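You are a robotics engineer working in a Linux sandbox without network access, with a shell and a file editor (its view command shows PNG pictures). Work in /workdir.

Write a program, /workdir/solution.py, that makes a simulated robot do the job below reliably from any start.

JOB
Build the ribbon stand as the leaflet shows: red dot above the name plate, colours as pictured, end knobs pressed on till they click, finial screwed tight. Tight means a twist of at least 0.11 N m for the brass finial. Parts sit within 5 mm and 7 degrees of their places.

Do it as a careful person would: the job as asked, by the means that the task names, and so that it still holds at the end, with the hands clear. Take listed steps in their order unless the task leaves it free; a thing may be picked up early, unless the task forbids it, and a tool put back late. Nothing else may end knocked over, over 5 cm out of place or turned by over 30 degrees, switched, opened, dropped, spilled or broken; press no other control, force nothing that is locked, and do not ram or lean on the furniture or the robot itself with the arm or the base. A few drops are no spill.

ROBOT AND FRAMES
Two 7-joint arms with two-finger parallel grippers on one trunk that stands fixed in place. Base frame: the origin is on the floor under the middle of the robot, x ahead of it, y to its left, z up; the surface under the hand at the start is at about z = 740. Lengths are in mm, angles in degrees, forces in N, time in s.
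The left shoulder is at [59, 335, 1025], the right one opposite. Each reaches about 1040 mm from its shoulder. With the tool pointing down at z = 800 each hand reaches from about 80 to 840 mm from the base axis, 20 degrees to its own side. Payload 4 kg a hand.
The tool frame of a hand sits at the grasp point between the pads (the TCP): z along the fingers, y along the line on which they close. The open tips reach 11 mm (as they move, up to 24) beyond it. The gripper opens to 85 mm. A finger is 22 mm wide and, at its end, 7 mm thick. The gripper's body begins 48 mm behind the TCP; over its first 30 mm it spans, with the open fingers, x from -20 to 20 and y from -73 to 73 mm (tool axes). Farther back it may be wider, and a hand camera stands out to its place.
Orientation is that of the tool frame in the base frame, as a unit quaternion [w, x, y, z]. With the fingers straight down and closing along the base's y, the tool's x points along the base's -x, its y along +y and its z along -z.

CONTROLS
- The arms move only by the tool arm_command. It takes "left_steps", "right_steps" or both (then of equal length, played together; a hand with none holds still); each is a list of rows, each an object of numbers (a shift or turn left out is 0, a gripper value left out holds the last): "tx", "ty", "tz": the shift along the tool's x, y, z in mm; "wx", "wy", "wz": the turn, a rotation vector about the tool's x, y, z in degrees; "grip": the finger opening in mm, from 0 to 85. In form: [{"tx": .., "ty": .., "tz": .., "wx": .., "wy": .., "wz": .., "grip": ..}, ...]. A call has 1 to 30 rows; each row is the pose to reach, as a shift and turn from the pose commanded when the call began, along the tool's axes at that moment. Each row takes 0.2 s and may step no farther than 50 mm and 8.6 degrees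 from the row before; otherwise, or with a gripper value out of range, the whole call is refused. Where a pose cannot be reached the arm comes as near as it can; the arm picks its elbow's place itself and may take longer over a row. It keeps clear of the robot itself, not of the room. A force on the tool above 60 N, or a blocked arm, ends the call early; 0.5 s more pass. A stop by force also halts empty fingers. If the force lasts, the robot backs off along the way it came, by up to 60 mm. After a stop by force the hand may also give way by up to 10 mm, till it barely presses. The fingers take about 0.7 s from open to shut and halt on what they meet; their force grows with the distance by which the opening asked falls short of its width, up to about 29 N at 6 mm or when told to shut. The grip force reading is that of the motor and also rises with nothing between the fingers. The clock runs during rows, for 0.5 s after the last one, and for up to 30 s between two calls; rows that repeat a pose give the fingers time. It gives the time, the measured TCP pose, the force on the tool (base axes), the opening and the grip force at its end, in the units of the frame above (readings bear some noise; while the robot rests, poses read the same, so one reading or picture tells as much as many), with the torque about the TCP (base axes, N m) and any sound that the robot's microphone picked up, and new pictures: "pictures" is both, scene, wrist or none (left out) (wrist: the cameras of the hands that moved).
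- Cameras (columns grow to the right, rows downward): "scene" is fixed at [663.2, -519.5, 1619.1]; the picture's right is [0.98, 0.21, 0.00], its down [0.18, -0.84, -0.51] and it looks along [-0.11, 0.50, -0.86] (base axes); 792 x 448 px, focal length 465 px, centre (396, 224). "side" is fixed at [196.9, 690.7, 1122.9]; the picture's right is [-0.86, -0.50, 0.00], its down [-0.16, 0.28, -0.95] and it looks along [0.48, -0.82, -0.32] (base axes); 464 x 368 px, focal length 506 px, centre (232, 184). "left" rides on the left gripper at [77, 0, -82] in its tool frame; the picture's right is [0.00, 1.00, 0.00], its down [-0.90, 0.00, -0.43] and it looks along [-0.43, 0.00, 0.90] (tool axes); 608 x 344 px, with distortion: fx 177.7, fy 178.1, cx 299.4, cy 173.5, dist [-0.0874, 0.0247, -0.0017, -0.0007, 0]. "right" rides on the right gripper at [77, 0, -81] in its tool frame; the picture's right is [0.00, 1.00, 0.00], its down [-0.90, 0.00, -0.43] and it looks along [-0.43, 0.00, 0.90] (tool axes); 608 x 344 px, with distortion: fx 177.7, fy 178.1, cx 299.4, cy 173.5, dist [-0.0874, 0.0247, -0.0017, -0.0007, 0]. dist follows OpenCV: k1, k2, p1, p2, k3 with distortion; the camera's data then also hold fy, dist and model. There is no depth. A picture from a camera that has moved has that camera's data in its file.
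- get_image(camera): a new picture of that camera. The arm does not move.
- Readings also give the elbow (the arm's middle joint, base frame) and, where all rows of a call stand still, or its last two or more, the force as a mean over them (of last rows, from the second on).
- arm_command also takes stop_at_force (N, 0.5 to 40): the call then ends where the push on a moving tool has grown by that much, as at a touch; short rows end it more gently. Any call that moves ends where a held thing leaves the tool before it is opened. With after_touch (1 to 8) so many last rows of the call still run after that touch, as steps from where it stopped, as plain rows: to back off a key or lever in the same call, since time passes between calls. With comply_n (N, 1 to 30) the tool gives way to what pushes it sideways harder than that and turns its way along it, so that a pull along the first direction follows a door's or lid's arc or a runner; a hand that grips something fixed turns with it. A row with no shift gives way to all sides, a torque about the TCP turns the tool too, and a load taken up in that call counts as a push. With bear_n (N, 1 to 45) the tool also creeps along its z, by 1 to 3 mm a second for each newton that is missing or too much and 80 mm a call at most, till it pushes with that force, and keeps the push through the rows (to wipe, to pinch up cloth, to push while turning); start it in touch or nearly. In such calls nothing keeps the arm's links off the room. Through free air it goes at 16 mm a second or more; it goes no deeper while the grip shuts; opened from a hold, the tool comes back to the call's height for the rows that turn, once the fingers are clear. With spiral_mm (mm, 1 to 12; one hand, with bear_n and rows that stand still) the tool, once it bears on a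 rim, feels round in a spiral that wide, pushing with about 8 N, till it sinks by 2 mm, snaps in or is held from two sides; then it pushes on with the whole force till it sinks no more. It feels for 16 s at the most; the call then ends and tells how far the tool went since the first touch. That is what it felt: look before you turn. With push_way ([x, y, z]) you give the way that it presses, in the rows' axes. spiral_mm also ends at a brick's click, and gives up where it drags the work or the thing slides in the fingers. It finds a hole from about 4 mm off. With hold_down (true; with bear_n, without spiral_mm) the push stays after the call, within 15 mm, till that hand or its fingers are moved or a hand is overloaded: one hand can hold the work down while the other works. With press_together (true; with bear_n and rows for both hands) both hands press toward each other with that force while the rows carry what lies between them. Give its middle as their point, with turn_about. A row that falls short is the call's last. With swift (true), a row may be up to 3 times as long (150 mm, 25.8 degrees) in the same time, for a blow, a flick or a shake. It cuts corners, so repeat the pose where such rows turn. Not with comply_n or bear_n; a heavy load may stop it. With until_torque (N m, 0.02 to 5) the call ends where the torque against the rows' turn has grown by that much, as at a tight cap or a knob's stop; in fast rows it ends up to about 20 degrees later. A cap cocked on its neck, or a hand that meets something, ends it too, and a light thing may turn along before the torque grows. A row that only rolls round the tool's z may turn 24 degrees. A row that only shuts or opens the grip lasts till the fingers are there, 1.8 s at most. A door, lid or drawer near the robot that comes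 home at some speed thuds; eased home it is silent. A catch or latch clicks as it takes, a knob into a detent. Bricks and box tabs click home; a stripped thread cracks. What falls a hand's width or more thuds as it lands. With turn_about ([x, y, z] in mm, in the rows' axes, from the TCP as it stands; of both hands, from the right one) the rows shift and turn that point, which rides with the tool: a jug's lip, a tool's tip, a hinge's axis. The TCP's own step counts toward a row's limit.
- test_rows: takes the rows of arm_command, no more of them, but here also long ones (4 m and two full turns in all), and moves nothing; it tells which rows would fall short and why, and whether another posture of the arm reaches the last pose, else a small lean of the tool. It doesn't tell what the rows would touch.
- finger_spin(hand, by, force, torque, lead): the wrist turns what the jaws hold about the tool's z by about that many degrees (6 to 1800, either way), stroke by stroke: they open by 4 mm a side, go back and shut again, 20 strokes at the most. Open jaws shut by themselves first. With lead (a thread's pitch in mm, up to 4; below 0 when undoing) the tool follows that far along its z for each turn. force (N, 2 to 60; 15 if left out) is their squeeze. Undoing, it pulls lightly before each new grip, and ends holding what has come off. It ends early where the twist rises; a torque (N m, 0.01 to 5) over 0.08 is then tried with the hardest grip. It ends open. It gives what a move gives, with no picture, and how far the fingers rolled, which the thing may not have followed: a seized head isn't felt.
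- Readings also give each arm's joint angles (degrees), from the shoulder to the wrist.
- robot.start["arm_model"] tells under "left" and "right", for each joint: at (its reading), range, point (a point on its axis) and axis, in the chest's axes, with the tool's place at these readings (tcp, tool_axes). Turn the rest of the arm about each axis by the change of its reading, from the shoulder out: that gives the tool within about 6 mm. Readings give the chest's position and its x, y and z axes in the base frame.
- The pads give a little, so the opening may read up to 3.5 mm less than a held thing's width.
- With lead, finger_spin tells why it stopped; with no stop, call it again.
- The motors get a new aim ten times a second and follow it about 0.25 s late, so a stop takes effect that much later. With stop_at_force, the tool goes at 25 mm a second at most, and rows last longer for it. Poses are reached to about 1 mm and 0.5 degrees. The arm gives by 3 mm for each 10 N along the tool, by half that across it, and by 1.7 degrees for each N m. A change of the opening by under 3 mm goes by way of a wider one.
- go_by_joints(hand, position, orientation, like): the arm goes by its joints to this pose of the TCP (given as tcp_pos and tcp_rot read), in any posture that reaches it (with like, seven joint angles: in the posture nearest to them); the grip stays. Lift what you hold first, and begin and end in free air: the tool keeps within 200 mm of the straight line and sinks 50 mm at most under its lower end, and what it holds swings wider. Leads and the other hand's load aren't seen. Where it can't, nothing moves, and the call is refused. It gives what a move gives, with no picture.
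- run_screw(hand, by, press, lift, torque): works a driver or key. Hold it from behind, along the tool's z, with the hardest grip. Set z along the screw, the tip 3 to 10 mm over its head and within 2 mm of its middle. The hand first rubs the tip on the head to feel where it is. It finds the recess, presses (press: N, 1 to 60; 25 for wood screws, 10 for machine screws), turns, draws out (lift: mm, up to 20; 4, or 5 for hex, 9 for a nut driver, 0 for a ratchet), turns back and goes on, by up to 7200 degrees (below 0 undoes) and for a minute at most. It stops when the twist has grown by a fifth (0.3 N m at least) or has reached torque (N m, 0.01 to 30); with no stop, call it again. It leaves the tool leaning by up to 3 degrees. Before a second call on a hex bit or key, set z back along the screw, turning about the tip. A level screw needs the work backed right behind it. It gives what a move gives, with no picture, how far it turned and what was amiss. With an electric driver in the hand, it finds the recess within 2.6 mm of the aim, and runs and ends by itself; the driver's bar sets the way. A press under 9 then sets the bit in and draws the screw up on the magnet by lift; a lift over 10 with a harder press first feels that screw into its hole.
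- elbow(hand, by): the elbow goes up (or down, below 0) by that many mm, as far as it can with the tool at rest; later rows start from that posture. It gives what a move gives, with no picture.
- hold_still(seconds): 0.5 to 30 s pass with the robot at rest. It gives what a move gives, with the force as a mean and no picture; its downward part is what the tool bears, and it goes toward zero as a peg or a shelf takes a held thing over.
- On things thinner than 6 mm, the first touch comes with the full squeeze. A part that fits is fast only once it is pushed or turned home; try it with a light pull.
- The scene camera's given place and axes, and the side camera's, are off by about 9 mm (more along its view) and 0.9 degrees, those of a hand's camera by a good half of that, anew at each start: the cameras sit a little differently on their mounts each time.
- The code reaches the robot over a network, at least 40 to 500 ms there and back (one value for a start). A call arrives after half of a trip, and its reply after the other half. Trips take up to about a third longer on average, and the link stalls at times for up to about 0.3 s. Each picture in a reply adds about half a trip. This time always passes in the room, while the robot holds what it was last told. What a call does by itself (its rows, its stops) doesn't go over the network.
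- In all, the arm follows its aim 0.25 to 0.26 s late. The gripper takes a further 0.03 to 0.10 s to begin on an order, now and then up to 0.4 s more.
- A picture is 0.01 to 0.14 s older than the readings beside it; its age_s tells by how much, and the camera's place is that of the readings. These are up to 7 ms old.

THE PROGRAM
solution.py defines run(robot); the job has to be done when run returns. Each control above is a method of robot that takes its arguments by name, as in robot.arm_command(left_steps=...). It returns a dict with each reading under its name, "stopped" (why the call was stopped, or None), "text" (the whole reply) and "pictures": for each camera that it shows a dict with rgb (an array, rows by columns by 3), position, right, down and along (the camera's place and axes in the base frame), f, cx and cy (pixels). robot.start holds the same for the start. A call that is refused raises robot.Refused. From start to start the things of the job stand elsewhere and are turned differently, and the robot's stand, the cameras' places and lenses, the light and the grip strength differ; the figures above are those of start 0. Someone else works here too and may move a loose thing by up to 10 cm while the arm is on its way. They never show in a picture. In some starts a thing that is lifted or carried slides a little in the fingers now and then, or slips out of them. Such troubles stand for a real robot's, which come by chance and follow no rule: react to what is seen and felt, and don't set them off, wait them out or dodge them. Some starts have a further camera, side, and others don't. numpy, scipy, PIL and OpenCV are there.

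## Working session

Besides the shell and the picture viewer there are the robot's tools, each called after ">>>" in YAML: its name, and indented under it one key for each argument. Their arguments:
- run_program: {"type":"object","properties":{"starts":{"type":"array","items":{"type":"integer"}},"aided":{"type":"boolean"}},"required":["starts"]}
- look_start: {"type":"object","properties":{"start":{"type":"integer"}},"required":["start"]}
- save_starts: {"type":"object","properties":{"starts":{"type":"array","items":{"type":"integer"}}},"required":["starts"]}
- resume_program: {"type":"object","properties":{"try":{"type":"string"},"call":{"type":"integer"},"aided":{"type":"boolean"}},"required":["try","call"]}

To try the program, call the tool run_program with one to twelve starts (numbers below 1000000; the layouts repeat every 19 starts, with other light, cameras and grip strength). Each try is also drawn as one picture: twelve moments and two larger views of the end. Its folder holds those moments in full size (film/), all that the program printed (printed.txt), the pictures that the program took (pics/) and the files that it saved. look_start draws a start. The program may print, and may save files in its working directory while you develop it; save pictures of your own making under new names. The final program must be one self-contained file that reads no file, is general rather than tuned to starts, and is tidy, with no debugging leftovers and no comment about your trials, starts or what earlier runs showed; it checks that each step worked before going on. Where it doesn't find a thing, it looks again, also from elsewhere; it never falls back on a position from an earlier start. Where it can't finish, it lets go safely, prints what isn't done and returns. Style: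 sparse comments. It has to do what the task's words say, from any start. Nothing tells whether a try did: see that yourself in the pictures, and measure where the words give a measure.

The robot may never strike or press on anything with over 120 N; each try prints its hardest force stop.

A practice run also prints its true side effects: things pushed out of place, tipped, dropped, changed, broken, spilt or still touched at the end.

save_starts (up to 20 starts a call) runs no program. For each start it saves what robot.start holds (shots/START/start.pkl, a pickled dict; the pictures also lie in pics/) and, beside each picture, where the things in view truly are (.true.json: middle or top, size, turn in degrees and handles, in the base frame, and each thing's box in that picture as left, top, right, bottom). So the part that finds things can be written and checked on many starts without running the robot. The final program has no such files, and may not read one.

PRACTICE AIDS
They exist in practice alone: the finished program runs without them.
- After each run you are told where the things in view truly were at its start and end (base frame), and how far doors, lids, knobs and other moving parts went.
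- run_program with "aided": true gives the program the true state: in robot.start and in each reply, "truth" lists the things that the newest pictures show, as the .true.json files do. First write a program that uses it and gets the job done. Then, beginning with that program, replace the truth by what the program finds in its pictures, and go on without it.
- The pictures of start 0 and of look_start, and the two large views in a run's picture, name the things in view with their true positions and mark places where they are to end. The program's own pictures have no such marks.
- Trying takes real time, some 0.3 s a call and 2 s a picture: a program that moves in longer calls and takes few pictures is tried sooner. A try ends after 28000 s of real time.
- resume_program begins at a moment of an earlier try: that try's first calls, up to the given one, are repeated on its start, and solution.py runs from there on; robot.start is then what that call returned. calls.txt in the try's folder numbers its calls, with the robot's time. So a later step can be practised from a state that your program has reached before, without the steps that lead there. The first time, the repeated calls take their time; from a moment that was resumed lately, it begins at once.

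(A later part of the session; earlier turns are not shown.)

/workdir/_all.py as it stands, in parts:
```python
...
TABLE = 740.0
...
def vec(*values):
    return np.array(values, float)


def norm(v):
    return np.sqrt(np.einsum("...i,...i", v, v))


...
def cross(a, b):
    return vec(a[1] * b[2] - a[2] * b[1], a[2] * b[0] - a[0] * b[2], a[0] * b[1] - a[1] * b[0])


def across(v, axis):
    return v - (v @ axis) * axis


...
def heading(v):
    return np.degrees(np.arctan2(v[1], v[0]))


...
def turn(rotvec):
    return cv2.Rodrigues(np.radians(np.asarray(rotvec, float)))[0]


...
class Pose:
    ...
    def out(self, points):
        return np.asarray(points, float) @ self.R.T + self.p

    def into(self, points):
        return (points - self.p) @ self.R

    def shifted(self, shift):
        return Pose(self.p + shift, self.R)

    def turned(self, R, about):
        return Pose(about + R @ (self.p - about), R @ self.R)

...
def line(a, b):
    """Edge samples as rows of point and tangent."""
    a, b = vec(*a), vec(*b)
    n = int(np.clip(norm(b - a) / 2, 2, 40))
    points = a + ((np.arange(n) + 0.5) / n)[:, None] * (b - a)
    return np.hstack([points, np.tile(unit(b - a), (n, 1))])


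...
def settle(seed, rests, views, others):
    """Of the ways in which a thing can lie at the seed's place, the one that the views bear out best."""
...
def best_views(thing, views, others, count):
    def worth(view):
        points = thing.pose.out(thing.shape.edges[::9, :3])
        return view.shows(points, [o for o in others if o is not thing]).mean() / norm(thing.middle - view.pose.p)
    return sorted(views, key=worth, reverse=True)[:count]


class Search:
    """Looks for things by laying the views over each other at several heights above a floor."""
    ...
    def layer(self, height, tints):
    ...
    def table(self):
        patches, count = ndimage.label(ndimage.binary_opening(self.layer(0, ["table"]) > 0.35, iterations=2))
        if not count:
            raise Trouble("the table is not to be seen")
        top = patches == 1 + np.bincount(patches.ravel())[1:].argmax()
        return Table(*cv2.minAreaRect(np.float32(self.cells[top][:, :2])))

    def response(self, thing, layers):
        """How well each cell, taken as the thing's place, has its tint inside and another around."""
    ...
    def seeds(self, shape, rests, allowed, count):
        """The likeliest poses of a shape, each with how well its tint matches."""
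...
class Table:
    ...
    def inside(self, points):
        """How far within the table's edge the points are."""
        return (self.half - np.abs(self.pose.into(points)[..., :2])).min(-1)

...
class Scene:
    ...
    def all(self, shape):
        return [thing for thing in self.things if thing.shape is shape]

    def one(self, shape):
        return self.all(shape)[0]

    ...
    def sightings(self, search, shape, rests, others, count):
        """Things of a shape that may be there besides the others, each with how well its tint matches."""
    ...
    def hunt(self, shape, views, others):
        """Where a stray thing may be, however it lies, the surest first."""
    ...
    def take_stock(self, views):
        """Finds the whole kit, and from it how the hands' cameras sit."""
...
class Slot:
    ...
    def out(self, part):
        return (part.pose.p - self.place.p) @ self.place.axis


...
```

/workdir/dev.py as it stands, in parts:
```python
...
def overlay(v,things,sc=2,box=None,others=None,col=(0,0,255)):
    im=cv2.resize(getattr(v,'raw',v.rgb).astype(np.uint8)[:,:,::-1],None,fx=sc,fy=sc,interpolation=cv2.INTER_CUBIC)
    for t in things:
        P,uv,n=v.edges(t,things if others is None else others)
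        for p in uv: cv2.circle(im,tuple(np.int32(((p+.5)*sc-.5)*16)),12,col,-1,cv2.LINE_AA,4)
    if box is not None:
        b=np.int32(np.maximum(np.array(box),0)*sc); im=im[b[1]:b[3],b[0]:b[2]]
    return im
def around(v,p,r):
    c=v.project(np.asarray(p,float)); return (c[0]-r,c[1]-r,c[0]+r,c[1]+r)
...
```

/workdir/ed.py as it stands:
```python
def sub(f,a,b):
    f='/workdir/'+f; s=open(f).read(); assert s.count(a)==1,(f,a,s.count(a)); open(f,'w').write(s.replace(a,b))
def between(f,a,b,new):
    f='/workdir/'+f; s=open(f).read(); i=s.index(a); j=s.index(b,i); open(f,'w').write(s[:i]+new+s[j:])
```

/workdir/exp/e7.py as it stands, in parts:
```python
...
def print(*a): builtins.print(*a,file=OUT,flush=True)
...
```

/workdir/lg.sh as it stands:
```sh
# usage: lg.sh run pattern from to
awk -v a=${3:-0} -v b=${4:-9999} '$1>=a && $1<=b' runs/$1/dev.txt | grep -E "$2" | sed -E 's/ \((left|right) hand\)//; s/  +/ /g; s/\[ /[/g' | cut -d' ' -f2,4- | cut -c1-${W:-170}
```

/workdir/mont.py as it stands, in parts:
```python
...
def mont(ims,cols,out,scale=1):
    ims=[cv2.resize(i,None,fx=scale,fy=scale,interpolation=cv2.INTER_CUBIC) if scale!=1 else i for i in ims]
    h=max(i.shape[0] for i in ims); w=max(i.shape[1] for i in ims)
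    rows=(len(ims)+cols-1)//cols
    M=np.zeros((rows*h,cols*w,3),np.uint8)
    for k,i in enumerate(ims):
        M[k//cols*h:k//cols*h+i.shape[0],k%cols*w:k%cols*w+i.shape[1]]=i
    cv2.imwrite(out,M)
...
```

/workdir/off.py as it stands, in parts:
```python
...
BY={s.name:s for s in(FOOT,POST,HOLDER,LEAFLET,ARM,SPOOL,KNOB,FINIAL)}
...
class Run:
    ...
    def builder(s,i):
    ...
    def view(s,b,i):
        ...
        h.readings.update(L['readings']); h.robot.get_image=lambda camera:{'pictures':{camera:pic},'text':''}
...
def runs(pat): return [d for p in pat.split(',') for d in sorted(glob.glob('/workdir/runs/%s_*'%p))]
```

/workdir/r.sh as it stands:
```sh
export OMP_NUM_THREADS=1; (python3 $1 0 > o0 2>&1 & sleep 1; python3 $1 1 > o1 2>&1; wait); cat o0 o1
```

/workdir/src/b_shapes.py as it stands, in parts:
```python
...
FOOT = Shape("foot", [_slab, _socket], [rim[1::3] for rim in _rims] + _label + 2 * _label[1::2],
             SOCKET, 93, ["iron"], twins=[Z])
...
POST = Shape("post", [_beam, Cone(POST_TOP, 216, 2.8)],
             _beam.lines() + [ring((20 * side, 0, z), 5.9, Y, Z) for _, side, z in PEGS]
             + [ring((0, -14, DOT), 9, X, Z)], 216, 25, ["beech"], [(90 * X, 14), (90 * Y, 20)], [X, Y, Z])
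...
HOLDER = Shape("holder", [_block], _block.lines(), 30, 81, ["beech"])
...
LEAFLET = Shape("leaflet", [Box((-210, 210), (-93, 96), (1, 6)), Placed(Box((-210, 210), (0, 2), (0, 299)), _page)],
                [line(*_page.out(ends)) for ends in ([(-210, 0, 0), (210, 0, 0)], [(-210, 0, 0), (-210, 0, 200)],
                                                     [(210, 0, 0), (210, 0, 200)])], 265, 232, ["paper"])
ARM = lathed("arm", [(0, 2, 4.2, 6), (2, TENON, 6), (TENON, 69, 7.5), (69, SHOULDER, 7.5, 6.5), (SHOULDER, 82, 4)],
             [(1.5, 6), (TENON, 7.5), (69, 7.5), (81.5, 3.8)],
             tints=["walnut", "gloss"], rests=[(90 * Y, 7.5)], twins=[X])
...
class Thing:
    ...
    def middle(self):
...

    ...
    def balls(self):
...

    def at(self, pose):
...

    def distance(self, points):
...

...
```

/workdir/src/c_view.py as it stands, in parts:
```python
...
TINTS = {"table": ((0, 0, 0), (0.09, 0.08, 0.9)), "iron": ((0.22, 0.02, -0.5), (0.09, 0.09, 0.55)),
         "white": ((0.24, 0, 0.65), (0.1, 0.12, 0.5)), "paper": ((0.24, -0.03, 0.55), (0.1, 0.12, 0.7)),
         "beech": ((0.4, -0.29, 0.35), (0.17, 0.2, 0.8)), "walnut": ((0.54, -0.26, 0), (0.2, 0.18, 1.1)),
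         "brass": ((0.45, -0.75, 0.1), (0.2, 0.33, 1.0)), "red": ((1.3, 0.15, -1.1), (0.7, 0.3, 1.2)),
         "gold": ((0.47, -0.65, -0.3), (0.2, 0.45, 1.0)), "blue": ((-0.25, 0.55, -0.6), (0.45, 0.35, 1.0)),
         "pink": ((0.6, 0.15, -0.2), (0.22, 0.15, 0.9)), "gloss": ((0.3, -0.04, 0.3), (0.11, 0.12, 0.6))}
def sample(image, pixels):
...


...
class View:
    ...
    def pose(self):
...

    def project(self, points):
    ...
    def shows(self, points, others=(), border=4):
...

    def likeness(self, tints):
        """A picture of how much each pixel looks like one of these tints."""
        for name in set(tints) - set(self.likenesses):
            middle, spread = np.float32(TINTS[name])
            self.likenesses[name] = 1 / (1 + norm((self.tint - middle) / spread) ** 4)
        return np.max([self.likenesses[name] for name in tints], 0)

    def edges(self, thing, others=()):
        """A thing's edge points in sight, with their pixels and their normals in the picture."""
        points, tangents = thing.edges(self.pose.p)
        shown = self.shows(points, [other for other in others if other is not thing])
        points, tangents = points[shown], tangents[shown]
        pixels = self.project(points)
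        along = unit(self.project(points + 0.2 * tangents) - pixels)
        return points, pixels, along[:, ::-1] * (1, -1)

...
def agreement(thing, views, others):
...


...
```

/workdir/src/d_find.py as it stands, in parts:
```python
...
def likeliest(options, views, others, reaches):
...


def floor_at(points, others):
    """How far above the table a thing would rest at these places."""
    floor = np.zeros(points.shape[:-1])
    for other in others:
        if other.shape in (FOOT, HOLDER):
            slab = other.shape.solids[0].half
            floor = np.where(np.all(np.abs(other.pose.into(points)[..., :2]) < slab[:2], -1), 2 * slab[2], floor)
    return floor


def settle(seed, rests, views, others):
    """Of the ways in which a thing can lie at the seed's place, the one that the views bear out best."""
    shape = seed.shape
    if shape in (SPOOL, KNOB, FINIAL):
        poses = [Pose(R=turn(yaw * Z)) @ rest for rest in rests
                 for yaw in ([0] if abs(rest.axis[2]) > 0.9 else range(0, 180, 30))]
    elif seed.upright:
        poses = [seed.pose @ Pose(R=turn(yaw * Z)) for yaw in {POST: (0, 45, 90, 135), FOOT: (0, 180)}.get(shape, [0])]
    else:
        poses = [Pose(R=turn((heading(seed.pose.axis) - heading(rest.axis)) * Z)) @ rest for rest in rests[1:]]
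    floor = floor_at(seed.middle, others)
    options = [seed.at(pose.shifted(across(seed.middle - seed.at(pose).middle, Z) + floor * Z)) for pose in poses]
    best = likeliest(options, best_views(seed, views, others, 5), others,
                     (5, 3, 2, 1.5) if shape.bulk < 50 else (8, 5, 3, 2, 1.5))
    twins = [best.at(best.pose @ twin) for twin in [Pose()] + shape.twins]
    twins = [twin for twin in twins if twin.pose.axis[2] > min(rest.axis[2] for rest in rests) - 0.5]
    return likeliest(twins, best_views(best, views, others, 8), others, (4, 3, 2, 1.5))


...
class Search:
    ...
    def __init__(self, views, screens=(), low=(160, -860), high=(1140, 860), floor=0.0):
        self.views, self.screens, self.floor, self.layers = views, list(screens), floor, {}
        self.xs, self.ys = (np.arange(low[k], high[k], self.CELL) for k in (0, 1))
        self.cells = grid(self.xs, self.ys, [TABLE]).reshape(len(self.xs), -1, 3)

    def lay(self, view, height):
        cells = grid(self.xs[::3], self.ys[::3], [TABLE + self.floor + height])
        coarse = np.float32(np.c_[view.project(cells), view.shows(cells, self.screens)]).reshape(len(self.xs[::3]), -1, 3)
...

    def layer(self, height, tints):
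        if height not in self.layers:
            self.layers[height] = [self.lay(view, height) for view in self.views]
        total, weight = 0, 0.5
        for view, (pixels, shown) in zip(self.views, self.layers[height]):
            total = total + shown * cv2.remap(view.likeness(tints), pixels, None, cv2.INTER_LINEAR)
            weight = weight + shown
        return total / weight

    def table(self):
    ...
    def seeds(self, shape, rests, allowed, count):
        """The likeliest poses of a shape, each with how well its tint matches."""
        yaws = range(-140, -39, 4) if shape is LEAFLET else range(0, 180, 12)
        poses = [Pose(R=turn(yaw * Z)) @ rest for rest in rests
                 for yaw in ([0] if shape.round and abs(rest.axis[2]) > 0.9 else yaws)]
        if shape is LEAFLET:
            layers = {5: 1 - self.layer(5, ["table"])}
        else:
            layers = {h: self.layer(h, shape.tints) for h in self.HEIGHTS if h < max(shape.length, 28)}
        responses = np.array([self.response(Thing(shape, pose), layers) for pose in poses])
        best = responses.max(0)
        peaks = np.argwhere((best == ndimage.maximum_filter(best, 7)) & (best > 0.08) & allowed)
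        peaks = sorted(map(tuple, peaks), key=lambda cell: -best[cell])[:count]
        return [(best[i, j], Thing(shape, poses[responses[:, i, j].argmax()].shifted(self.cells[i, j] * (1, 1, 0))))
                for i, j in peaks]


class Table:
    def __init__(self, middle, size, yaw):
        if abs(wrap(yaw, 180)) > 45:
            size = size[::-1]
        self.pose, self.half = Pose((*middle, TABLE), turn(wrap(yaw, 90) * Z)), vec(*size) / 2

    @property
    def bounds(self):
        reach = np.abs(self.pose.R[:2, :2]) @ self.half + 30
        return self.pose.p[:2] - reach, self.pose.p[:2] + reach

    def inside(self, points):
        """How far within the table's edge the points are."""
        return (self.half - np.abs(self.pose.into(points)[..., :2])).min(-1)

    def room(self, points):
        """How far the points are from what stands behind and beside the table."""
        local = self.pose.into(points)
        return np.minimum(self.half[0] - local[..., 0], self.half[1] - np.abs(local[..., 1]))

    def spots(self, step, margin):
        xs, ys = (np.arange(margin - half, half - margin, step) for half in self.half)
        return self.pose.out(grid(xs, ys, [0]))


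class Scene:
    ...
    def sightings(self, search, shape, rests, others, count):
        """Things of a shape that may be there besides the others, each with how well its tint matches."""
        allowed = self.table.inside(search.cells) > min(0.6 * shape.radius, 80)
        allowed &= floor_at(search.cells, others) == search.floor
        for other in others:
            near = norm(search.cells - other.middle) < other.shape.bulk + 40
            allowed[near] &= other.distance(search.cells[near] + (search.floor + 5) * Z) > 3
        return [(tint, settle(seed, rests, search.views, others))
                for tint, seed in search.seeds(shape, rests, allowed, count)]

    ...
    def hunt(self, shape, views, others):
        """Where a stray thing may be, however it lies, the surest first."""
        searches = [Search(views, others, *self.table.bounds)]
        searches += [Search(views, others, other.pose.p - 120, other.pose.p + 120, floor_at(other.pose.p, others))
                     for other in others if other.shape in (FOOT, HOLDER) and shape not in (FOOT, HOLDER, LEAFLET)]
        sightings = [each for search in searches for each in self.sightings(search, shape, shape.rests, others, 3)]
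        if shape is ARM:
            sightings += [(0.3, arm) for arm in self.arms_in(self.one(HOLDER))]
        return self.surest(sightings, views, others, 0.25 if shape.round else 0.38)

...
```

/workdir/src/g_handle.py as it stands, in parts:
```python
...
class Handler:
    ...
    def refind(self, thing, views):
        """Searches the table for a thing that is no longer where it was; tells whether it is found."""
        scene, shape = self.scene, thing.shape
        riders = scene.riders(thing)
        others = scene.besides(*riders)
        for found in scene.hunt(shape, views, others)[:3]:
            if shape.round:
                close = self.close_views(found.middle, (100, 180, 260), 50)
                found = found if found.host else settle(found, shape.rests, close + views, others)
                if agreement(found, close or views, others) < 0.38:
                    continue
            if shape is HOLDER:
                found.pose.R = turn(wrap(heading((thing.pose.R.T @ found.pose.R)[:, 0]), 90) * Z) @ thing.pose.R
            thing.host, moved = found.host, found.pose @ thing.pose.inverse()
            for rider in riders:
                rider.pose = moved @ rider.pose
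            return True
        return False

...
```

```bash
cd /workdir && for s in 7 10 15 16 17 11 4 13; do echo s$s; grep -E 'REFIND' runs/016_start$s/dev.txt | sed -E 's/  +/ /g; s/\[ /[/g' | cut -c1-135 | awk 'NR<=4'; done
cat > t.py <<'E'
from off import *
ims=[]
for s,P in ((7,(663,18,768)),(10,(522,291,778)),(10,(683,102,747)),(15,(459,177,748)),(16,(533,-76,754)),(17,(628,63,759)),(11,(575,-7,798)),(4,(230,60,754))):
    R=Run('016_start%d'%s); n=len(R.looks)-1; b=R.builder(n); P=vec(*P)
    V=[R.view(b,j) for j in range(n-12,n+1)]
    near=[t for t in b.scene.things if norm(t.middle-P)>15]
    V=sorted([v for v in V if v.shows(P[None],near,20)[0]],key=lambda v:norm(v.pose.p-P)) or V
    v=V[0]; ims.append(overlay(v,b.scene.things,3,around(v,P,65)))
mont(ims,4,'v/a.png')
E
python3 t.py
```

```text
s7
 63 158.5 REFIND post True [452.5 20.9 757.1] [-1. 0.1 -0. ] ERR [0.5 -0.1 -2.9] yaw -94.0/-95.0 tilt 90/90.8
 69 180.9 REFIND pink spool True [510.5 -51.3 755. ] [0. 0. 1.] ERR [-0.5 0.7 0. ] yaw -83.0/0.0 tilt 0/0.0
 288 923.4 REFIND blue spool True [469.4 -251.2 755. ] [0. 0. 1.] ERR [-0.6 -0.2 0. ] yaw 1.0/-0.0 tilt 0/0.0
 333 1054.3 REFIND blue spool False [579.9 118.7 1095.7] [0.2 0.9 0.3] ERR [-2.1 45.7 241.7] yaw 178.0/154.7 tilt 92/72.5
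s10
 132 486.6 REFIND arm False [501.6 307.6 903.9] [0.1 0. 1. ] ERR [-21.4 17.6 125.9] yaw -147.0/113.2 tilt 90/3.7
 171 598.2 REFIND arm False [501.6 307.6 903.9] [0.1 0. 1. ] ERR [-21.4 17.6 125.9] yaw -147.0/113.2 tilt 90/3.7
 243 780.6 REFIND arm True [684.2 103.2 747.7] [0.6 0.8 -0. ] ERR [1.2 1.2 0.7] yaw 141.0/-128.9 tilt 90/90.1
 266 848.6 REFIND arm False [548.7 145.4 887.8] [0.3 0.9 0.2] ERR [2.7 88.4 -45.2] yaw -9.0/-179.9 tilt 92/78.3
s15
 126 467.6 REFIND arm True [459.5 177.2 747.5] [0.7 0.7 -0. ] ERR [0.5 0.2 -0.5] yaw -44.0/-133.5 tilt 90/90.3
s16
 109 423.5 REFIND arm True [555. 131.9 747.5] [0.4 -0.9 -0. ] ERR [-0. -0.1 -0.5] yaw 24.0/113.8 tilt 90/91.0
 385 1071.3 REFIND knob False [422.8 -143.7 901.8] [0.7 -0.1 0.7] ERR [-184.2 -48.7 83.8] yaw 179.0/-86.4 tilt 92/46.1
 407 1131.3 REFIND knob False [422.8 -143.7 901.8] [0.7 -0.1 0.7] ERR [-184.2 -48.7 83.8] yaw 179.0/-86.4 tilt 92/46.1
 434 1199.0 REFIND knob True [719.1 -113. 750.5] [0. 0. -1.] ERR [0.1 0. 0.5] yaw -36.0/180.0 tilt 180/180.0
s17
 128 497.9 REFIND arm True [628. 63.1 758.8] [0.5 -0.8 -0. ] ERR [0. 0.1 -0.2] yaw -148.0/122.2 tilt 90/90.2
s11
 66 139.9 REFIND post True [624.2 181.2 848. ] [0. -0. 1.] ERR [-0.8 0.2 0. ] yaw 0.0/0.4 tilt 0/0.0
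 85 186.4 REFIND post False [526. 22.9 942.8] [0. 0.1 1. ] ERR [-49. 29.9 144.8] yaw 80.0/75.7 tilt 88/5.2
 102 231.1 REFIND post True [569.8 -3.5 776.6] [-0.9 0.2 -0.3] ERR [-5.2 3.5 -21.4] yaw 80.0/-101.6 tilt 88/107.2
s4
 63 148.8 REFIND post False [416.1 94.3 948.7] [0.2 0.1 1. ] ERR [189.1 39.3 194.7] yaw -59.0/-60.4 tilt 90/13.8
 80 196.7 REFIND post False [416.1 94.3 948.7] [0.2 0.1 1. ] ERR [188.1 39.3 194.7] yaw -59.0/-60.4 tilt 90/13.8
 91 230.1 REFIND post False [416.1 94.3 948.7] [0.2 0.1 1. ] ERR [188.1 39.3 194.7] yaw -59.0/-60.4 tilt 90/13.8
 107 276.6 REFIND post False [416.1 94.3 948.7] [0.2 0.1 1. ] ERR [187.1 38.3 194.7] yaw -58.0/-60.4 tilt 90/13.8
s13
 115 289.4 REFIND finial True [578.5 -100.1 755.6] [-0.1 1. 0. ] ERR [-0.5 0.9 0.6] yaw 7.0/176.4 tilt 90/89.9
 310 960.3 REFIND blue spool True [748.4 -161.8 765.6] [1. 0.1 0.2] ERR [118.4 -106.8 10.6] yaw 31.0/3.8 tilt 0/80.9
 346 1053.8 REFIND blue spool False [747.7 -160.7 765. ] [-0.9 -0.1 -0.4] ERR [117.7 -105.7 10. ] yaw 31.0/5.4 tilt 0/115.6
 381 1163.0 REFIND blue spool True [526.9 68. 781.4] [1. 0. 0.1] ERR [-34.1 -40. -36.6] yaw -179.0/-0.0 tilt 92/86.3
```

View /workdir/v/a.png

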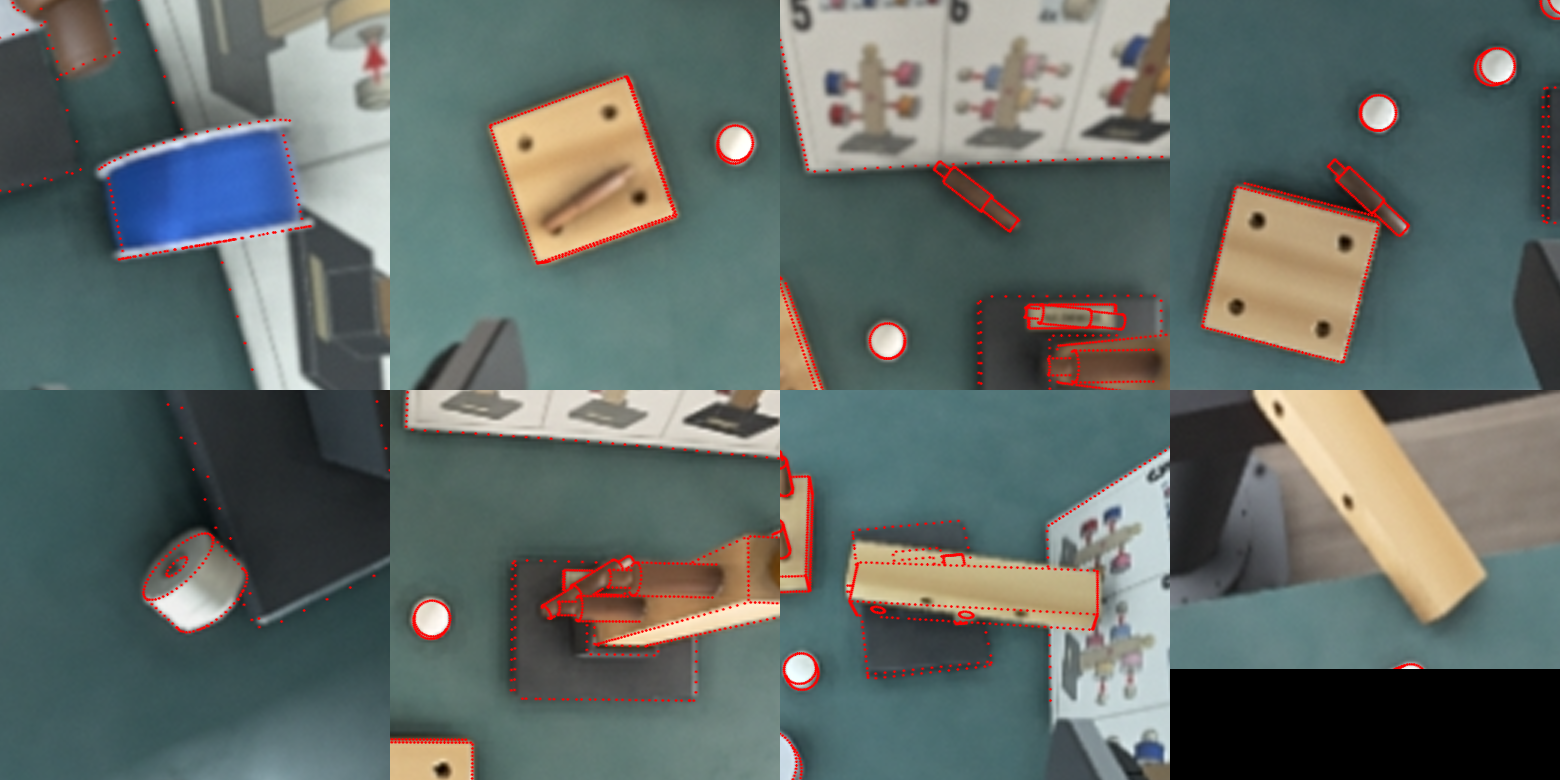

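```bash
cd /workdir && cat > lost.py <<'E'
"""offline cases of refind: (run, looks, shape, true centre)"""
from off import *
NM={'arm':'spool arm','spool':'ribbon spool','knob':'knob','post':'post','finial':'finial','holder':'holder','foot':'foot'}
def cases(pat,most=2):
    for d in runs(pat):
        if 'REFIND' not in open(d+'/dev.txt').read(): continue
        R=Run(d); idx=[]; seen=collections.Counter()
        for l in open(d+'/dev.txt'):
            if 'TROUBLE' in l or '=====' in l: idx=[]
            if '  pic ' in l: idx.append(int(l.split('#')[1]))
            if 'REFIND' in l and idx:
                nm=l.split('REFIND')[1].split(' True')[0].split(' False')[0].split()[-1]
                if nm not in NM: continue
                b=R.builder(idx[-1]); S=b.scene
                if not BY[nm].round: S.things=[t for t in S.things if t.shape is not BY[nm]]
                T={tuple(np.round(vec(*t['centre'])/8)):t for i in idx[-4:] for t in R.looks[i]['truth'] if NM[nm] in t['name'] and t['centre'][2]>700 and all(norm(o.middle-t['centre'])>8 for o in S.things)}
                key=(nm,tuple(np.round(vec(*list(T.values())[0]['centre'])/40)) if T else None); seen[key]+=1
                if seen[key]>most: continue
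                V=[R.view(b,i) for i in idx]
                yield d[-11:].split('/')[-1]+':'+l.split()[0],b,BY[nm],[v for v in V if v.pose.p[2]>1120],[v for v in V if v.pose.p[2]<=1120],list(T.values())
E
cat > t.py <<'E'
from lost import *
k=int(sys.argv[1])
for n,(name,b,sh,V,C,T) in enumerate(cases('016')):
    if n%2!=k: continue
    S=b.scene; out=[]
    for f in S.hunt(sh,V,S.things)[:4]:
        a=agreement(f,best_views(f,V,S.things,5),S.things)
        close=[v for v in C if norm(v.pose.p-f.middle)<250 and v.shows(f.middle[None])[0]][-3:]
        c=''
        if len(close)>1:
            f=f if f.host else settle(f,sh.rests,close+V,S.things); c='/%.2f'%agreement(f,close,S.things)
        e=min([norm(f.middle-t['centre']) for t in T],default=99)
        out.append(('T%.0f '%e if e<15 else 'f')+'%.2f'%a+c)
    print(name[4:],sh.name,len(V),[(list(map(int,t['centre'])),t['tilt']) for t in T],*out,flush=True)
E
time sh r.sh t.py | sort
```

```text
start10:132 arm 4 [([523, 290, 778], 90)] f0.44/0.41 f0.32/0.16
start10:171 arm 10 [([523, 290, 778], 90)] f0.39/0.32 f0.26/0.15 f0.28/0.09 f0.29/0.14
start11:102 post 10 [([575, -7, 798], 88)] f0.38
start11:66 post 4 [([625, 181, 848], 0)] T1 0.75
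start11:85 post 4 [([575, -7, 798], 88)]
start12:137 arm 4 [([257, 114, 748], 90)] f0.48/0.21 T1 0.47/0.68 f0.32/0.07 f0.33/0.01
start12:284 spool 4 [([453, -8, 768], 90)] f0.51/0.13 f0.46/0.15 f0.35/0.09 f0.50/0.06
start12:306 spool 10 [([453, -8, 768], 90)] T1 0.62/0.71 f0.48/0.08 f0.35/0.09 f0.53/0.00
start12:394 spool 4 [([521, 208, 755], 0)] T1 0.92/0.81 f0.47 f0.32 f0.47
start12:48 post 4 [([502, 274, 761], 94)] T1 0.78 f0.40
start12:515 knob 4 [([271, 217, 750], 180)] T1 0.69/0.85 f0.56 f0.28 f0.36
start13:115 finial 4 [([579, -101, 755], 90)] T1 0.47/0.63
start13:310 spool 4 [] f0.55/0.15 f0.59/0.38 f0.42 f0.48
start13:346 spool 4 [] f0.71/0.12 f0.55/0.46 f0.55/0.19 f0.51
start15:126 arm 4 [([459, 177, 748], 90)] T1 0.50/0.65 f0.39/0.16 f0.25/0.13 f0.37
start16:109 arm 4 [([555, 132, 748], 90)] T0 0.48/0.67 f0.52 f0.36 f0.36/0.21
start16:385 knob 4 [] f0.39/0.00 f0.33/0.18
start16:407 knob 10 [] f0.47/0.17
start16:434 knob 4 [([719, -113, 750], 180)] T1 0.89/0.77 f0.48
start16:510 knob 4 [([533, -76, 754], 87)] T1 0.65/0.75
start17:128 arm 4 [([628, 63, 759], 90)] f0.40/0.08 T0 0.46/0.67 f0.42/0.33 f0.31/0.15
start1:190 arm 4 [([476, 444, 748], 90)] T1 0.72/0.70 f0.34 f0.27 f0.42
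start1:265 spool 4 [([474, -120, 755], 0)] T0 0.85/0.87 f0.62 f0.48 f0.46
start1:292 spool 4 [([466, -108, 755], 0)] T0 0.83/0.88 f0.61 f0.54 f0.38
start1:317 spool 4 [([531, -38, 768], 90)] T1 0.68/0.80 f0.64 f0.42 f0.28
start1:422 spool 4 [([351, 10, 755], 0)] T0 0.92/0.89 f0.63 f0.44 f0.52
start1:449 spool 4 [([660, 119, 755], 180)] T1 0.95/0.89 f0.60 f0.49 f0.64/0.32
start1:476 spool 4 [([568, 397, 755], 180)] T0 0.94/0.88 f0.57 f0.43 f0.44
start1:502 spool 4 [([568, 364, 755], 180)] T0 0.91/0.90 f0.59 f0.50 f0.34
start1:576 knob 4 [([426, 167, 750], 180)] T1 0.83/0.86
start1:604 knob 4 [([366, 185, 754], 90)] T1 0.79/0.86
start1:655 knob 4 [([356, -45, 750], 180)] T1 0.73/0.87 f0.29
start3:214 spool 4 [([308, -188, 755], 0)] T0 0.76/0.83 f0.40 f0.47 f0.59
start3:245 spool 4 [([310, -191, 755], 0)] T1 0.76/0.81 f0.53 f0.42 f0.40
start3:295 spool 4 [([603, -377, 755], 0)] T0 0.81/0.82 f0.41 f0.47 f0.58
start3:363 spool 4 [([355, -144, 755], 0)] T0 0.84/0.77 f0.46 f0.39 f0.39
start3:411 knob 4 [([649, -122, 754], 90)] T1 0.64/0.77
start4:229 post 4 [([230, 60, 754], 90)]
start4:246 post 10 [([230, 60, 754], 90)]
start4:63 post 4 [([227, 55, 754], 90)]
start4:80 post 10 [([228, 55, 754], 90)]
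start7:288 spool 4 [([470, -251, 755], 0)] T1 0.79/0.91 f0.53 f0.41 f0.40
start7:333 spool 5 [([252, -284, 768], 90)] f0.55/0.14 T8 0.43/0.24 f0.27/0.13 f0.45
start7:368 spool 13 [([252, -284, 768], 90)] f0.31/0.17 f0.32/0.44 f0.43/0.01
start7:498 spool 4 [([663, 18, 768], 90)] T1 0.70/0.76 f0.46/0.07 f0.43 f0.38
start7:63 post 4 [([452, 21, 760], 90)] T3 0.50
start7:69 spool 4 [([511, -52, 755], 0)] T1 0.91/0.89 f0.50 f0.53 f0.37
start9:323 knob 4 [([681, 175, 754], 90)] T1 0.66/0.70 f0.58
start9:415 knob 4 [([770, -329, 754], 90)] T1 0.70/0.81 f0.55 f0.54
real	1m31.895s
user	2m57.220s
sys	0m0.719s
```

```bash
cd /workdir && cat > tl.py <<'E'
import pickle,sys,numpy as np
c=pickle.load(open('runs/%s/log.pkl'%sys.argv[1],'rb'))[0]; old=None; out=[]
for n in range(int(sys.argv[3]),min(int(sys.argv[4]),len(c))):
    for t in c[n][2].get('truth') or []:
        if sys.argv[2] in t['name'] and (old is None or np.linalg.norm(np.subtract(t['centre'],old))>float(sys.argv[5] if len(sys.argv)>5 else 2)):
            old=t['centre']; out.append('%d %.0fs %s t%d'%(n+1,c[n][2]['clock'],list(map(int,old)),t['tilt']))
print(' | '.join(out))
E
grep -E 'DEVDROP|TROUBLE' runs/016_start13/dev.txt | cut -c1-70 | head -8; python3 tl.py 016_start13 'blue ribbon' 280 350; grep -E 'DEVDROP|TROUBLE' runs/016_start7/dev.txt | cut -c1-70;  python3 tl.py 016_start7 'blue ribbon' 296 460; grep -E 'DEVDROP' runs/016_start16/dev.txt
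cat > t.py <<'E'
from off import *
R=Run('016_start13'); b=R.builder(9); V=[R.view(b,i) for i in range(10)]; S=b.scene
try: S.take_stock(V)
except Trouble as e: print(e)
search=Search(V)
print(S.table.pose.p,S.table.half,[ (t['centre'],t['yaw']) for t in R.looks[3]['truth'] if 'leaf' in t['name']])
L=S.sightings(search,LEAFLET,LEAFLET.rests,[],3)
for tint,t in L: print('%.2f'%tint,t.pose.p,heading(t.pose.R[:,0]),'%.2f'%agreement(t,best_views(t,V,[],5),[]))
for tint,t in search.seeds(LEAFLET,LEAFLET.rests,S.table.inside(search.cells)>80,3): print('%.2f'%tint,t.pose.p,heading(t.pose.R[:,0]))
b2=R.builder(25); t=b2.scene.one(LEAFLET); print(t.pose.p,heading(t.pose.R[:,0]),b2.scene.table.pose.p,b2.scene.table.half)
mont([overlay(v,[L[0][1]],1) for v in best_views(t,V,[],4)],2,'v/a.png')
E
python3 t.py
```

```text
  29   68.0 TROUBLE a leaflet is not to be seen
  96  234.2 DEVDROP finial
  96  240.4 TROUBLE the finial slipped out of the fingers
 288  899.8 DEVDROP blue spool
 288  905.5 TROUBLE the blue spool slipped out of the fingers
 319  985.4 TROUBLE the blue spool was not between the fingers
 384 1171.5 TROUBLE the blue spool is not where it was
 451 1369.3 TROUBLE no such part is to be seen
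281 887s [395, -154, 755] t0 | 286 897s [396, -154, 821] t0 | 288 906s [473, -566, 15] t180
  53  129.1 DEVDROP post
  53  135.0 TROUBLE the post slipped out of the fingers
 270  877.8 TROUBLE the blue spool slipped out of the fingers
 271  878.9 TROUBLE the left hand did not get through (stopped in row 
 297  947.2 DEVDROP blue spool
 297  954.1 TROUBLE the blue spool slipped out of the fingers
 371 1169.1 TROUBLE the blue spool is not where it was
 443 1379.4 TROUBLE no such part is to be seen
 480 1486.9 DEVDROP blue spool
 480 1493.8 TROUBLE the blue spool slipped out of the fingers
 498 1545.4 TROUBLE no hand can bring it
 507 1576.5 TROUBLE no hand can bring it
297 954s [252, -284, 768] t90
  92  377.0 DEVDROP arm
 360 1008.6 DEVDROP knob
 416 1149.1 DEVDROP knob
 493 1340.7 DEVDROP knob
a leaflet is not to be seen
[636.  74. 740.] [348. 646.] []
0.40 [567.84 281.76 740.  ] -87.35265869911133 0.12
0.38 [520.53 274.6  740.  ] -83.67302507063386 0.02
0.36 [573.99 227.62 740.  ] -85.6138904586132 0.12
0.40 [560. 284. 740.] -84.0
0.38 [528. 288. 740.] -84.0
0.36 [568. 220. 740.] -84.0
[817.27  20.48 740.  ] -84.47411475612333 [638.  74. 740.] [346. 646.]
```

View /workdir/v/a.png

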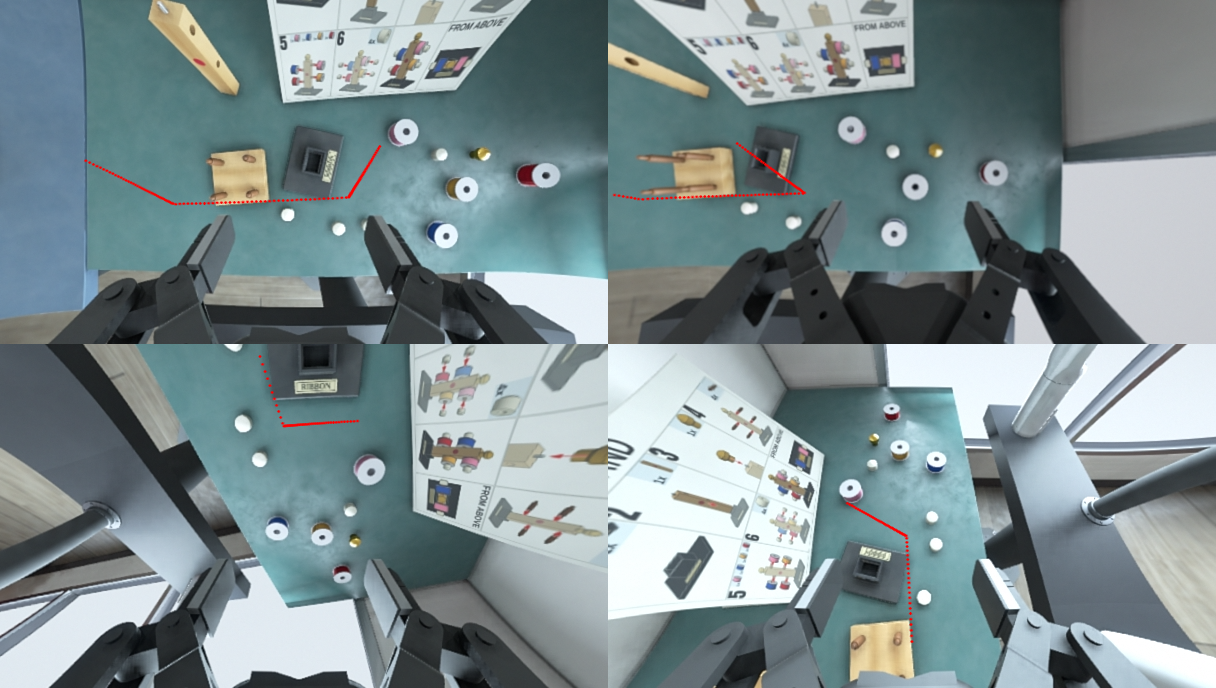

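```bash
cd /workdir && W=220 sh lg.sh 016_start7 '.' 263 272; python3 - <<'E'
import pickle,glob,collections
W=collections.defaultdict(list)
for d in sorted(glob.glob('/workdir/runs/016_*')):
    calls=pickle.load(open(d+'/log.pkl','rb'))[0]
    for i,(n,k,r) in enumerate(calls):
        for h in('left','right'):
            s=k.get(h+'_steps')
            if s and len(s)==2 and s[0].get('grip') in(11,24,25,52) and r[h+'_grasp_force']>1: W[s[0]['grip']].append((r[h+'_grip_width'],r[h+'_grasp_force'],calls[i+1][2][h+'_grip_width']))
import numpy as np
for k in W: print(k,np.min(W[k],0),np.max(W[k],0),len(W[k]))
E
cat > t.py <<'E'
from off import *
k=int(sys.argv[1])
for d in (runs('016')+runs('013'))[k::2]:
    R=Run(d); b=R.builder(25); L=b.scene.one(LEAFLET); V=[R.view(b,i) for i in range(10)]; S=b.scene
    search=Search(V); out=[]
    for lay in (1-search.layer(5,['table']),search.layer(5,['paper']),(search.layer(5,['paper'])-search.layer(5,['table']))/2):
        r=np.max([search.response(Thing(LEAFLET,Pose(TABLE*Z,turn(y*Z))),{5:lay}) for y in range(-140,-39,4)],0)*(S.table.inside(search.cells)>80)
        near=norm(search.cells-L.pose.p)<70; i=np.unravel_index((r*near).argmax(),r.shape)
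        out.append('%.2f/%.2f e%.0f'%(r[near].max(),r[~near].max(),norm(search.cells[i]-L.pose.p)))
    print(d[-8:],*out,sep=' | ')
E
sh r.sh t.py
```

```text
263 l grip<pick_up<fetch [461.8 104.6 928.5] n2 off [0. 0.3 0.2] 0.0 el 44 F [-0.1 -0.2 -0.5] w 80.3 
264 l move<travel<pick_up [471.9 -247.8 830.6] n15 off [0.9 -0.7 -0. ] 0.4 el 110 F [0.1 0.2 0.3] w 80.3 
265 pic left look<look<pick_up #67
265 confirm blue spool True agree 1.00/91 moved 1.0 0.0 ERR [0.4 -0.5 0. ] yaw -14.0/0.0 tilt 0/0.0
266 l move<grasp<pick_up [472.4 -247.8 810.2] n4 off [1.8 0.2 -0.4] 0.5 el 112 F [-0.1 0. 0.4] w 80.3 
267 l feel<grasp<pick_up [470.9 -247.2 765.7] n10 off [0.3 0.8 0.1] 0.3 el 108 F [0.2 0. 0.5] w 80.3 
268 l grip<grasp<pick_up [471.1 -247.4 766.1] n2 off [0.4 0.2 0.4] 0.2 el 108 F [-0.6 -0.3 -0.6] w 56.1 
269 l pick_up<fetch<mount [470.4 -247.6 830.8] n11 off [-0.5 -0.1 -0.1] 0.1 el 110 F [-0.3 0.1 0.3] w 56.1 
270 l raise_elbow<travel<mount [470.8 -247.4 830.7] el 20 F [-0.2 0.2 -0.3] w 52.8 
270 TROUBLE the blue spool slipped out of the fingers
271 l move<travel<look_from [470.8 -247.5 830.5] n19 off [-25.3 -426.9 -248.8] 104.8 el 19 F [-0.6 -0.3 0.3] w 52.8 row 1: the held thing left the tool 
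271 TROUBLE the left hand did not get through (stopped in row 1: the held thing left the tool; the commanded pose is now the measured one)
272 l move<travel<look_from [502.8 185.4 1070.8] n20 off [-0.1 0.5 0.5] 0.2 el 65 F [-0.3 -0.6 0.2] w 52.8 
25.0 [28.7  9.7 28.7] [29.8 22.8 29.8] 11
11.0 [14.3  9.  14.3] [15.3 19.5 15.3] 46
52.0 [52.5  1.3 55. ] [56.3 17.  80.2] 46
24.0 [27.5  8.1 27.5] [29.5 21.5 29.5] 32
6_start1 | 0.42/0.39 e7 | 0.31/0.26 e7 | 0.36/0.30 e7
_start11 | 0.45/0.37 e8 | 0.35/0.29 e4 | 0.40/0.33 e8
_start13 | 0.41/0.45 e5 | 0.31/0.25 e5 | 0.36/0.30 e5
_start16 | 0.41/0.35 e10 | 0.27/0.25 e6 | 0.34/0.28 e6
6_start3 | 0.41/0.45 e6 | 0.32/0.30 e6 | 0.37/0.33 e6
6_start7 | 0.41/0.36 e8 | 0.32/0.28 e4 | 0.36/0.32 e8
_start14 | 0.40/0.46 e9 | 0.34/0.32 e5 | 0.37/0.34 e4
3_start2 | 0.42/0.37 e11 | 0.32/0.26 e7 | 0.37/0.30 e7
3_start6 | 0.43/0.38 e8 | 0.32/0.28 e6 | 0.38/0.33 e4
_start10 | 0.40/0.36 e8 | 0.31/0.25 e5 | 0.35/0.30 e8
_start12 | 0.38/0.42 e27 | 0.31/0.29 e34 | 0.34/0.32 e8
_start15 | 0.41/0.35 e5 | 0.30/0.24 e5 | 0.35/0.29 e5
_start17 | 0.42/0.38 e7 | 0.33/0.29 e4 | 0.37/0.32 e7
6_start4 | 0.43/0.40 e8 | 0.31/0.25 e8 | 0.37/0.30 e8
6_start9 | 0.40/0.39 e7 | 0.30/0.26 e7 | 0.35/0.31 e7
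_start18 | 0.40/0.43 e9 | 0.30/0.29 e5 | 0.34/0.32 e9
3_start5 | 0.33/0.34 e8 | 0.26/0.24 e4 | 0.29/0.26 e4
3_start8 | 0.41/0.36 e5 | 0.31/0.27 e6 | 0.36/0.31 e5
```

```bash
cd /workdir && cp -r src exp/src016 && cat > t2.py <<'E'
from ed import *
F='src/d_find.py'
between(F,'def floor_at(','def settle(','''def ground(points, others):
    """The height above the table of whatever low thing is at these places."""
    heights = np.arange(0, 50, 2.0)
    probes = (points * (1, 1, 0))[..., None, :] + (TABLE + heights)[:, None] * Z
    return np.max([heights * (other.distance(probes) < 0.5) for other in others] + [0 * probes[..., 0]], (0, -1))


def propped(thing, others):
    """A lying thing as it would rest on what is under it."""
    marks = np.linspace(-0.5, 0.5, 12) * thing.shape.length
    heights = ground(thing.middle + marks[:, None] * thing.pose.axis, others)
    lines = [np.polyfit(marks[[i, j]], heights[[i, j]], 1) for i in range(6) for j in range(6, 12)]
    slope, height = max(lines, key=lambda line: line[1])
    tilt = turn(np.degrees(np.arctan(slope)) * cross(thing.pose.axis, Z))
    return thing.at(thing.pose.turned(tilt, thing.middle).shifted(height * Z))


''')
between(F,'    floor = floor_at(seed.middle','    best = likeliest(options','''    level = [seed.at(pose.shifted(across(seed.middle - seed.at(pose).middle, Z))) for pose in poses]
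    options = [thing.at(thing.pose.shifted(ground(seed.middle, others) * Z)) for thing in level]
    if shape in (ARM, POST) and not seed.upright:
        options += [propped(thing, others) for thing in level]
        options += [thing.at(thing.pose.shifted(ground(thing.balls[:, :3], others).max() * Z)) for thing in level]
''')
sub(F,'''    def layer(self, height, tints):''','''    def picture(self, view, tints):
        return view.likeness(tints)

    def layer(self, height, tints):''')
sub(F,'cv2.remap(view.likeness(tints), pixels','cv2.remap(self.picture(view, tints), pixels')
sub(F,'''        return total / weight
''','''        return self.region * total / weight
''')
sub(F,'''.reshape(len(self.xs), -1, 3)

''','''.reshape(len(self.xs), -1, 3)
        self.region = np.full(self.cells.shape[:2], True)

''')
sub(F,'''{5: 1 - self.layer(5, ["table"])}''','''{5: (self.layer(5, ["paper"]) - self.layer(5, ["table"])) / 2}''')
sub(F,'''class Table:''','''class SlabSearch(Search):
    """Looks on top of the foot or the holder for whatever is unlike it."""

    def __init__(self, views, screens, thing):
        slab = thing.shape.solids[0]
        super().__init__(views, screens, thing.pose.p - 120, thing.pose.p + 120, 2 * slab.half[2])
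        self.region = slab.distance(thing.pose.into(self.cells + 5 * Z)) < -3

    def picture(self, view, tints):
        usual = np.median(sample(view.tint, view.project(self.cells[self.region] + self.floor * Z)), 0)
        return 1 - view.nearness(usual, (0.09, 0.1, 0.35))


class Table:''')
sub(F,'''        allowed = self.table.inside(search.cells) > min(0.6 * shape.radius, 80)
        allowed &= floor_at(search.cells, others) == search.floor
''','''        allowed = search.region & (self.table.inside(search.cells) > (80 if shape is LEAFLET else 0))
''')
sub(F,'''        searches += [Search(views, others, other.pose.p - 120, other.pose.p + 120, floor_at(other.pose.p, others))
                     for other in others if other.shape in (FOOT, HOLDER) and shape not in (FOOT, HOLDER, LEAFLET)]
''','''        if shape.radius < 50:
            searches += [SlabSearch(views, others, other) for other in others if other.shape in (FOOT, HOLDER)]
''')
between('src/c_view.py','    def likeness(','    def edges(','''    def nearness(self, tint, spread):
        return 1 / (1 + norm((self.tint - np.float32(tint)) / np.float32(spread)) ** 4)

    def likeness(self, tints):
        """A picture of how much each pixel looks like one of these tints."""
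        for name in set(tints) - set(self.likenesses):
            self.likenesses[name] = self.nearness(*TINTS[name])
        return np.max([self.likenesses[name] for name in tints], 0)

''')
sub('src/g_handle.py','agreement(found, close or views, others) < 0.38','agreement(found, close or views, others) < 0.52')
E
python3 t2.py
cat > t.py <<'E'
from lost import *
k=int(sys.argv[1])
for n,(name,b,sh,V,C,T) in enumerate(cases('016')):
    if n%2!=k: continue
    S=b.scene; out=[]
    for f in S.hunt(sh,V,S.things)[:4]:
        a=agreement(f,best_views(f,V,S.things,5),S.things)
        close=[v for v in C if norm(v.pose.p-f.middle)<250 and v.shows(f.middle[None])[0]][-3:]
        c=''
        if len(close)>1:
            f=f if f.host else settle(f,sh.rests,close+V,S.things); c='/%.2f'%agreement(f,close,S.things)
        e=min([norm(f.middle-t['centre']) for t in T],default=99)
        out.append(('T%.0f '%e if e<15 else 'f')+'%.2f'%a+c)
    if not out or out[0][:3] not in('T0 ','T1 '): print(name[4:],sh.name,len(V),[(list(map(int,t['centre'])),t['tilt']) for t in T],*out,flush=True)
E
cp t.py hunt.py; time sh r.sh t.py | sort
```

```text
start10:132 arm 4 [([523, 290, 778], 90)] f0.44/0.40
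start10:171 arm 10 [([523, 290, 778], 90)] f0.39/0.32 T10 0.39/0.31 f0.28/0.22 f0.28/0.06
start11:102 post 10 [([575, -7, 798], 88)]
start11:85 post 4 [([575, -7, 798], 88)]
start12:137 arm 4 [([257, 114, 748], 90)] f0.39 T1 0.47/0.68 f0.33/0.01
start12:284 spool 4 [([453, -8, 768], 90)] f0.38/0.03 f0.36/0.36 f0.51/0.32 f0.46/0.26
start12:306 spool 10 [([453, -8, 768], 90)] f0.53/0.25 f0.49/0.08 T1 0.62/0.71 f0.41/0.37
start12:48 post 4 [([502, 274, 761], 94)] T2 0.78
start13:310 spool 4 [] f0.51 f0.55/0.07 f0.59/0.37 f0.35
start13:346 spool 4 [] f0.71/0.12 f0.50 f0.55/0.46 f0.36
start15:126 arm 4 [([459, 177, 748], 90)] f0.50 T1 0.50/0.65
start16:385 knob 4 [] f0.66 f0.45/0.05 f0.36/0.07 f0.27
start16:407 knob 10 [] f0.72 f0.28/0.09
start17:128 arm 4 [([628, 63, 759], 90)] f0.29/0.23 f0.29/0.33 f0.26/0.15
start1:317 spool 4 [([531, -38, 768], 90)] f0.53/0.07 T1 0.68/0.80 f0.64 f0.42
start3:214 spool 4 [([308, -188, 755], 0)] f0.59 T0 0.76/0.83 f0.28 f0.40
start3:245 spool 4 [([310, -191, 755], 0)] f0.58 T1 0.76/0.81 f0.32 f0.53
start4:229 post 4 [([230, 60, 754], 90)]
start4:246 post 10 [([230, 60, 754], 90)]
start4:63 post 4 [([227, 55, 754], 90)]
start4:80 post 10 [([228, 55, 754], 90)]
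start7:333 spool 5 [([252, -284, 768], 90)] f0.48/0.16 f0.30/0.42 f0.32 f0.55/0.22
start7:368 spool 13 [([252, -284, 768], 90)] f0.40/0.05 T1 0.55/0.81 f0.32/0.17 f0.31/0.33
start7:63 post 4 [([452, 21, 760], 90)] T3 0.50
real	1m56.090s
user	3m43.388s
sys	0m0.574s
```

```bash
cd /workdir && cat > t.py <<'E'
from lost import *
C_=[c for c in cases('016') if c[0][4:] in('start10:132','start10:171','start17:128','start11:102','start12:284','start3:214')]
ims=[]
for name,b,sh,V,C,T in C_:
    S=b.scene; P=vec(*T[0]['centre']); slab=min([S.one(FOOT),S.one(HOLDER)],key=lambda t:norm(t.middle-P))
    s=SlabSearch(V,S.things,slab) if '284' not in name else Search(V,S.things,P-120,P+120)
    def show(L):
        im=cv2.resize(np.uint8(np.clip(L,0,255)),None,fx=4,fy=4,interpolation=0)
        if im.ndim==2: im=cv2.merge([im]*3)
        cv2.circle(im,(int(P[1]-s.ys[0]+2),int(P[0]-s.xs[0]+2)),3,(0,0,255),-1); return im
    L=s.layer(5,sh.tints)
    ims+=[show(255*L),show(sum(sh_[...,None]*cv2.remap(v.rgb,px,None,1) for v,(px,sh_) in zip(V,s.layers[5]))[...,::-1]/(1e-3+sum(x[1] for x in s.layers[5]))[...,None]),show(255*sum(x[1] for x in s.layers[5])/len(V))]
    print(name,P,[('%.2f'%t,th.middle.round().tolist(),'%.2f'%agreement(th,best_views(th,V,S.things,5),S.things)) for t,th in S.sightings(s,sh,sh.rests,S.things,4)])
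mont(ims,6,'v/a.png')
E
python3 t.py
```

```text
016_start10:132 [523. 290. 778.] [('0.55', [489.0, 305.0, 811.0], '0.12'), ('0.48', [540.0, 262.0, 811.0], '0.12'), ('0.47', [554.0, 338.0, 811.0], '0.08'), ('0.45', [523.0, 344.0, 811.0], '0.01')]
016_start10:171 [523. 290. 778.] [('0.55', [483.0, 335.0, 811.0], '0.02'), ('0.53', [531.0, 279.0, 777.0], '0.39'), ('0.47', [568.0, 347.0, 811.0], '0.06'), ('0.44', [524.0, 354.0, 811.0], '0.03')]
016_start11:102 [575.  -7. 798.] [('0.50', [570.0, -43.0, 860.0], '0.11'), ('0.46', [490.0, -4.0, 860.0], '0.08'), ('0.45', [490.0, 59.0, 860.0], '0.10'), ('0.42', [557.0, 71.0, 860.0], '0.11')]
016_start12:284 [453.  -8. 768.] [('0.23', [453.0, -9.0, 768.0], '0.59')]
016_start17:128 [628.  63. 759.] [('0.59', [637.0, 42.0, 759.0], '0.29'), ('0.46', [609.0, 81.0, 759.0], '0.26'), ('0.43', [545.0, 121.0, 793.0], '0.08'), ('0.36', [635.0, -17.0, 793.0], '0.09')]
016_start3:214 [ 308. -188.  755.] [('0.47', [551.0, -60.0, 779.0], '0.28'), ('0.46', [498.0, -50.0, 780.0], '0.21'), ('0.45', [558.0, 10.0, 780.0], '0.59'), ('0.10', [492.0, 57.0, 780.0], '0.50')]
```

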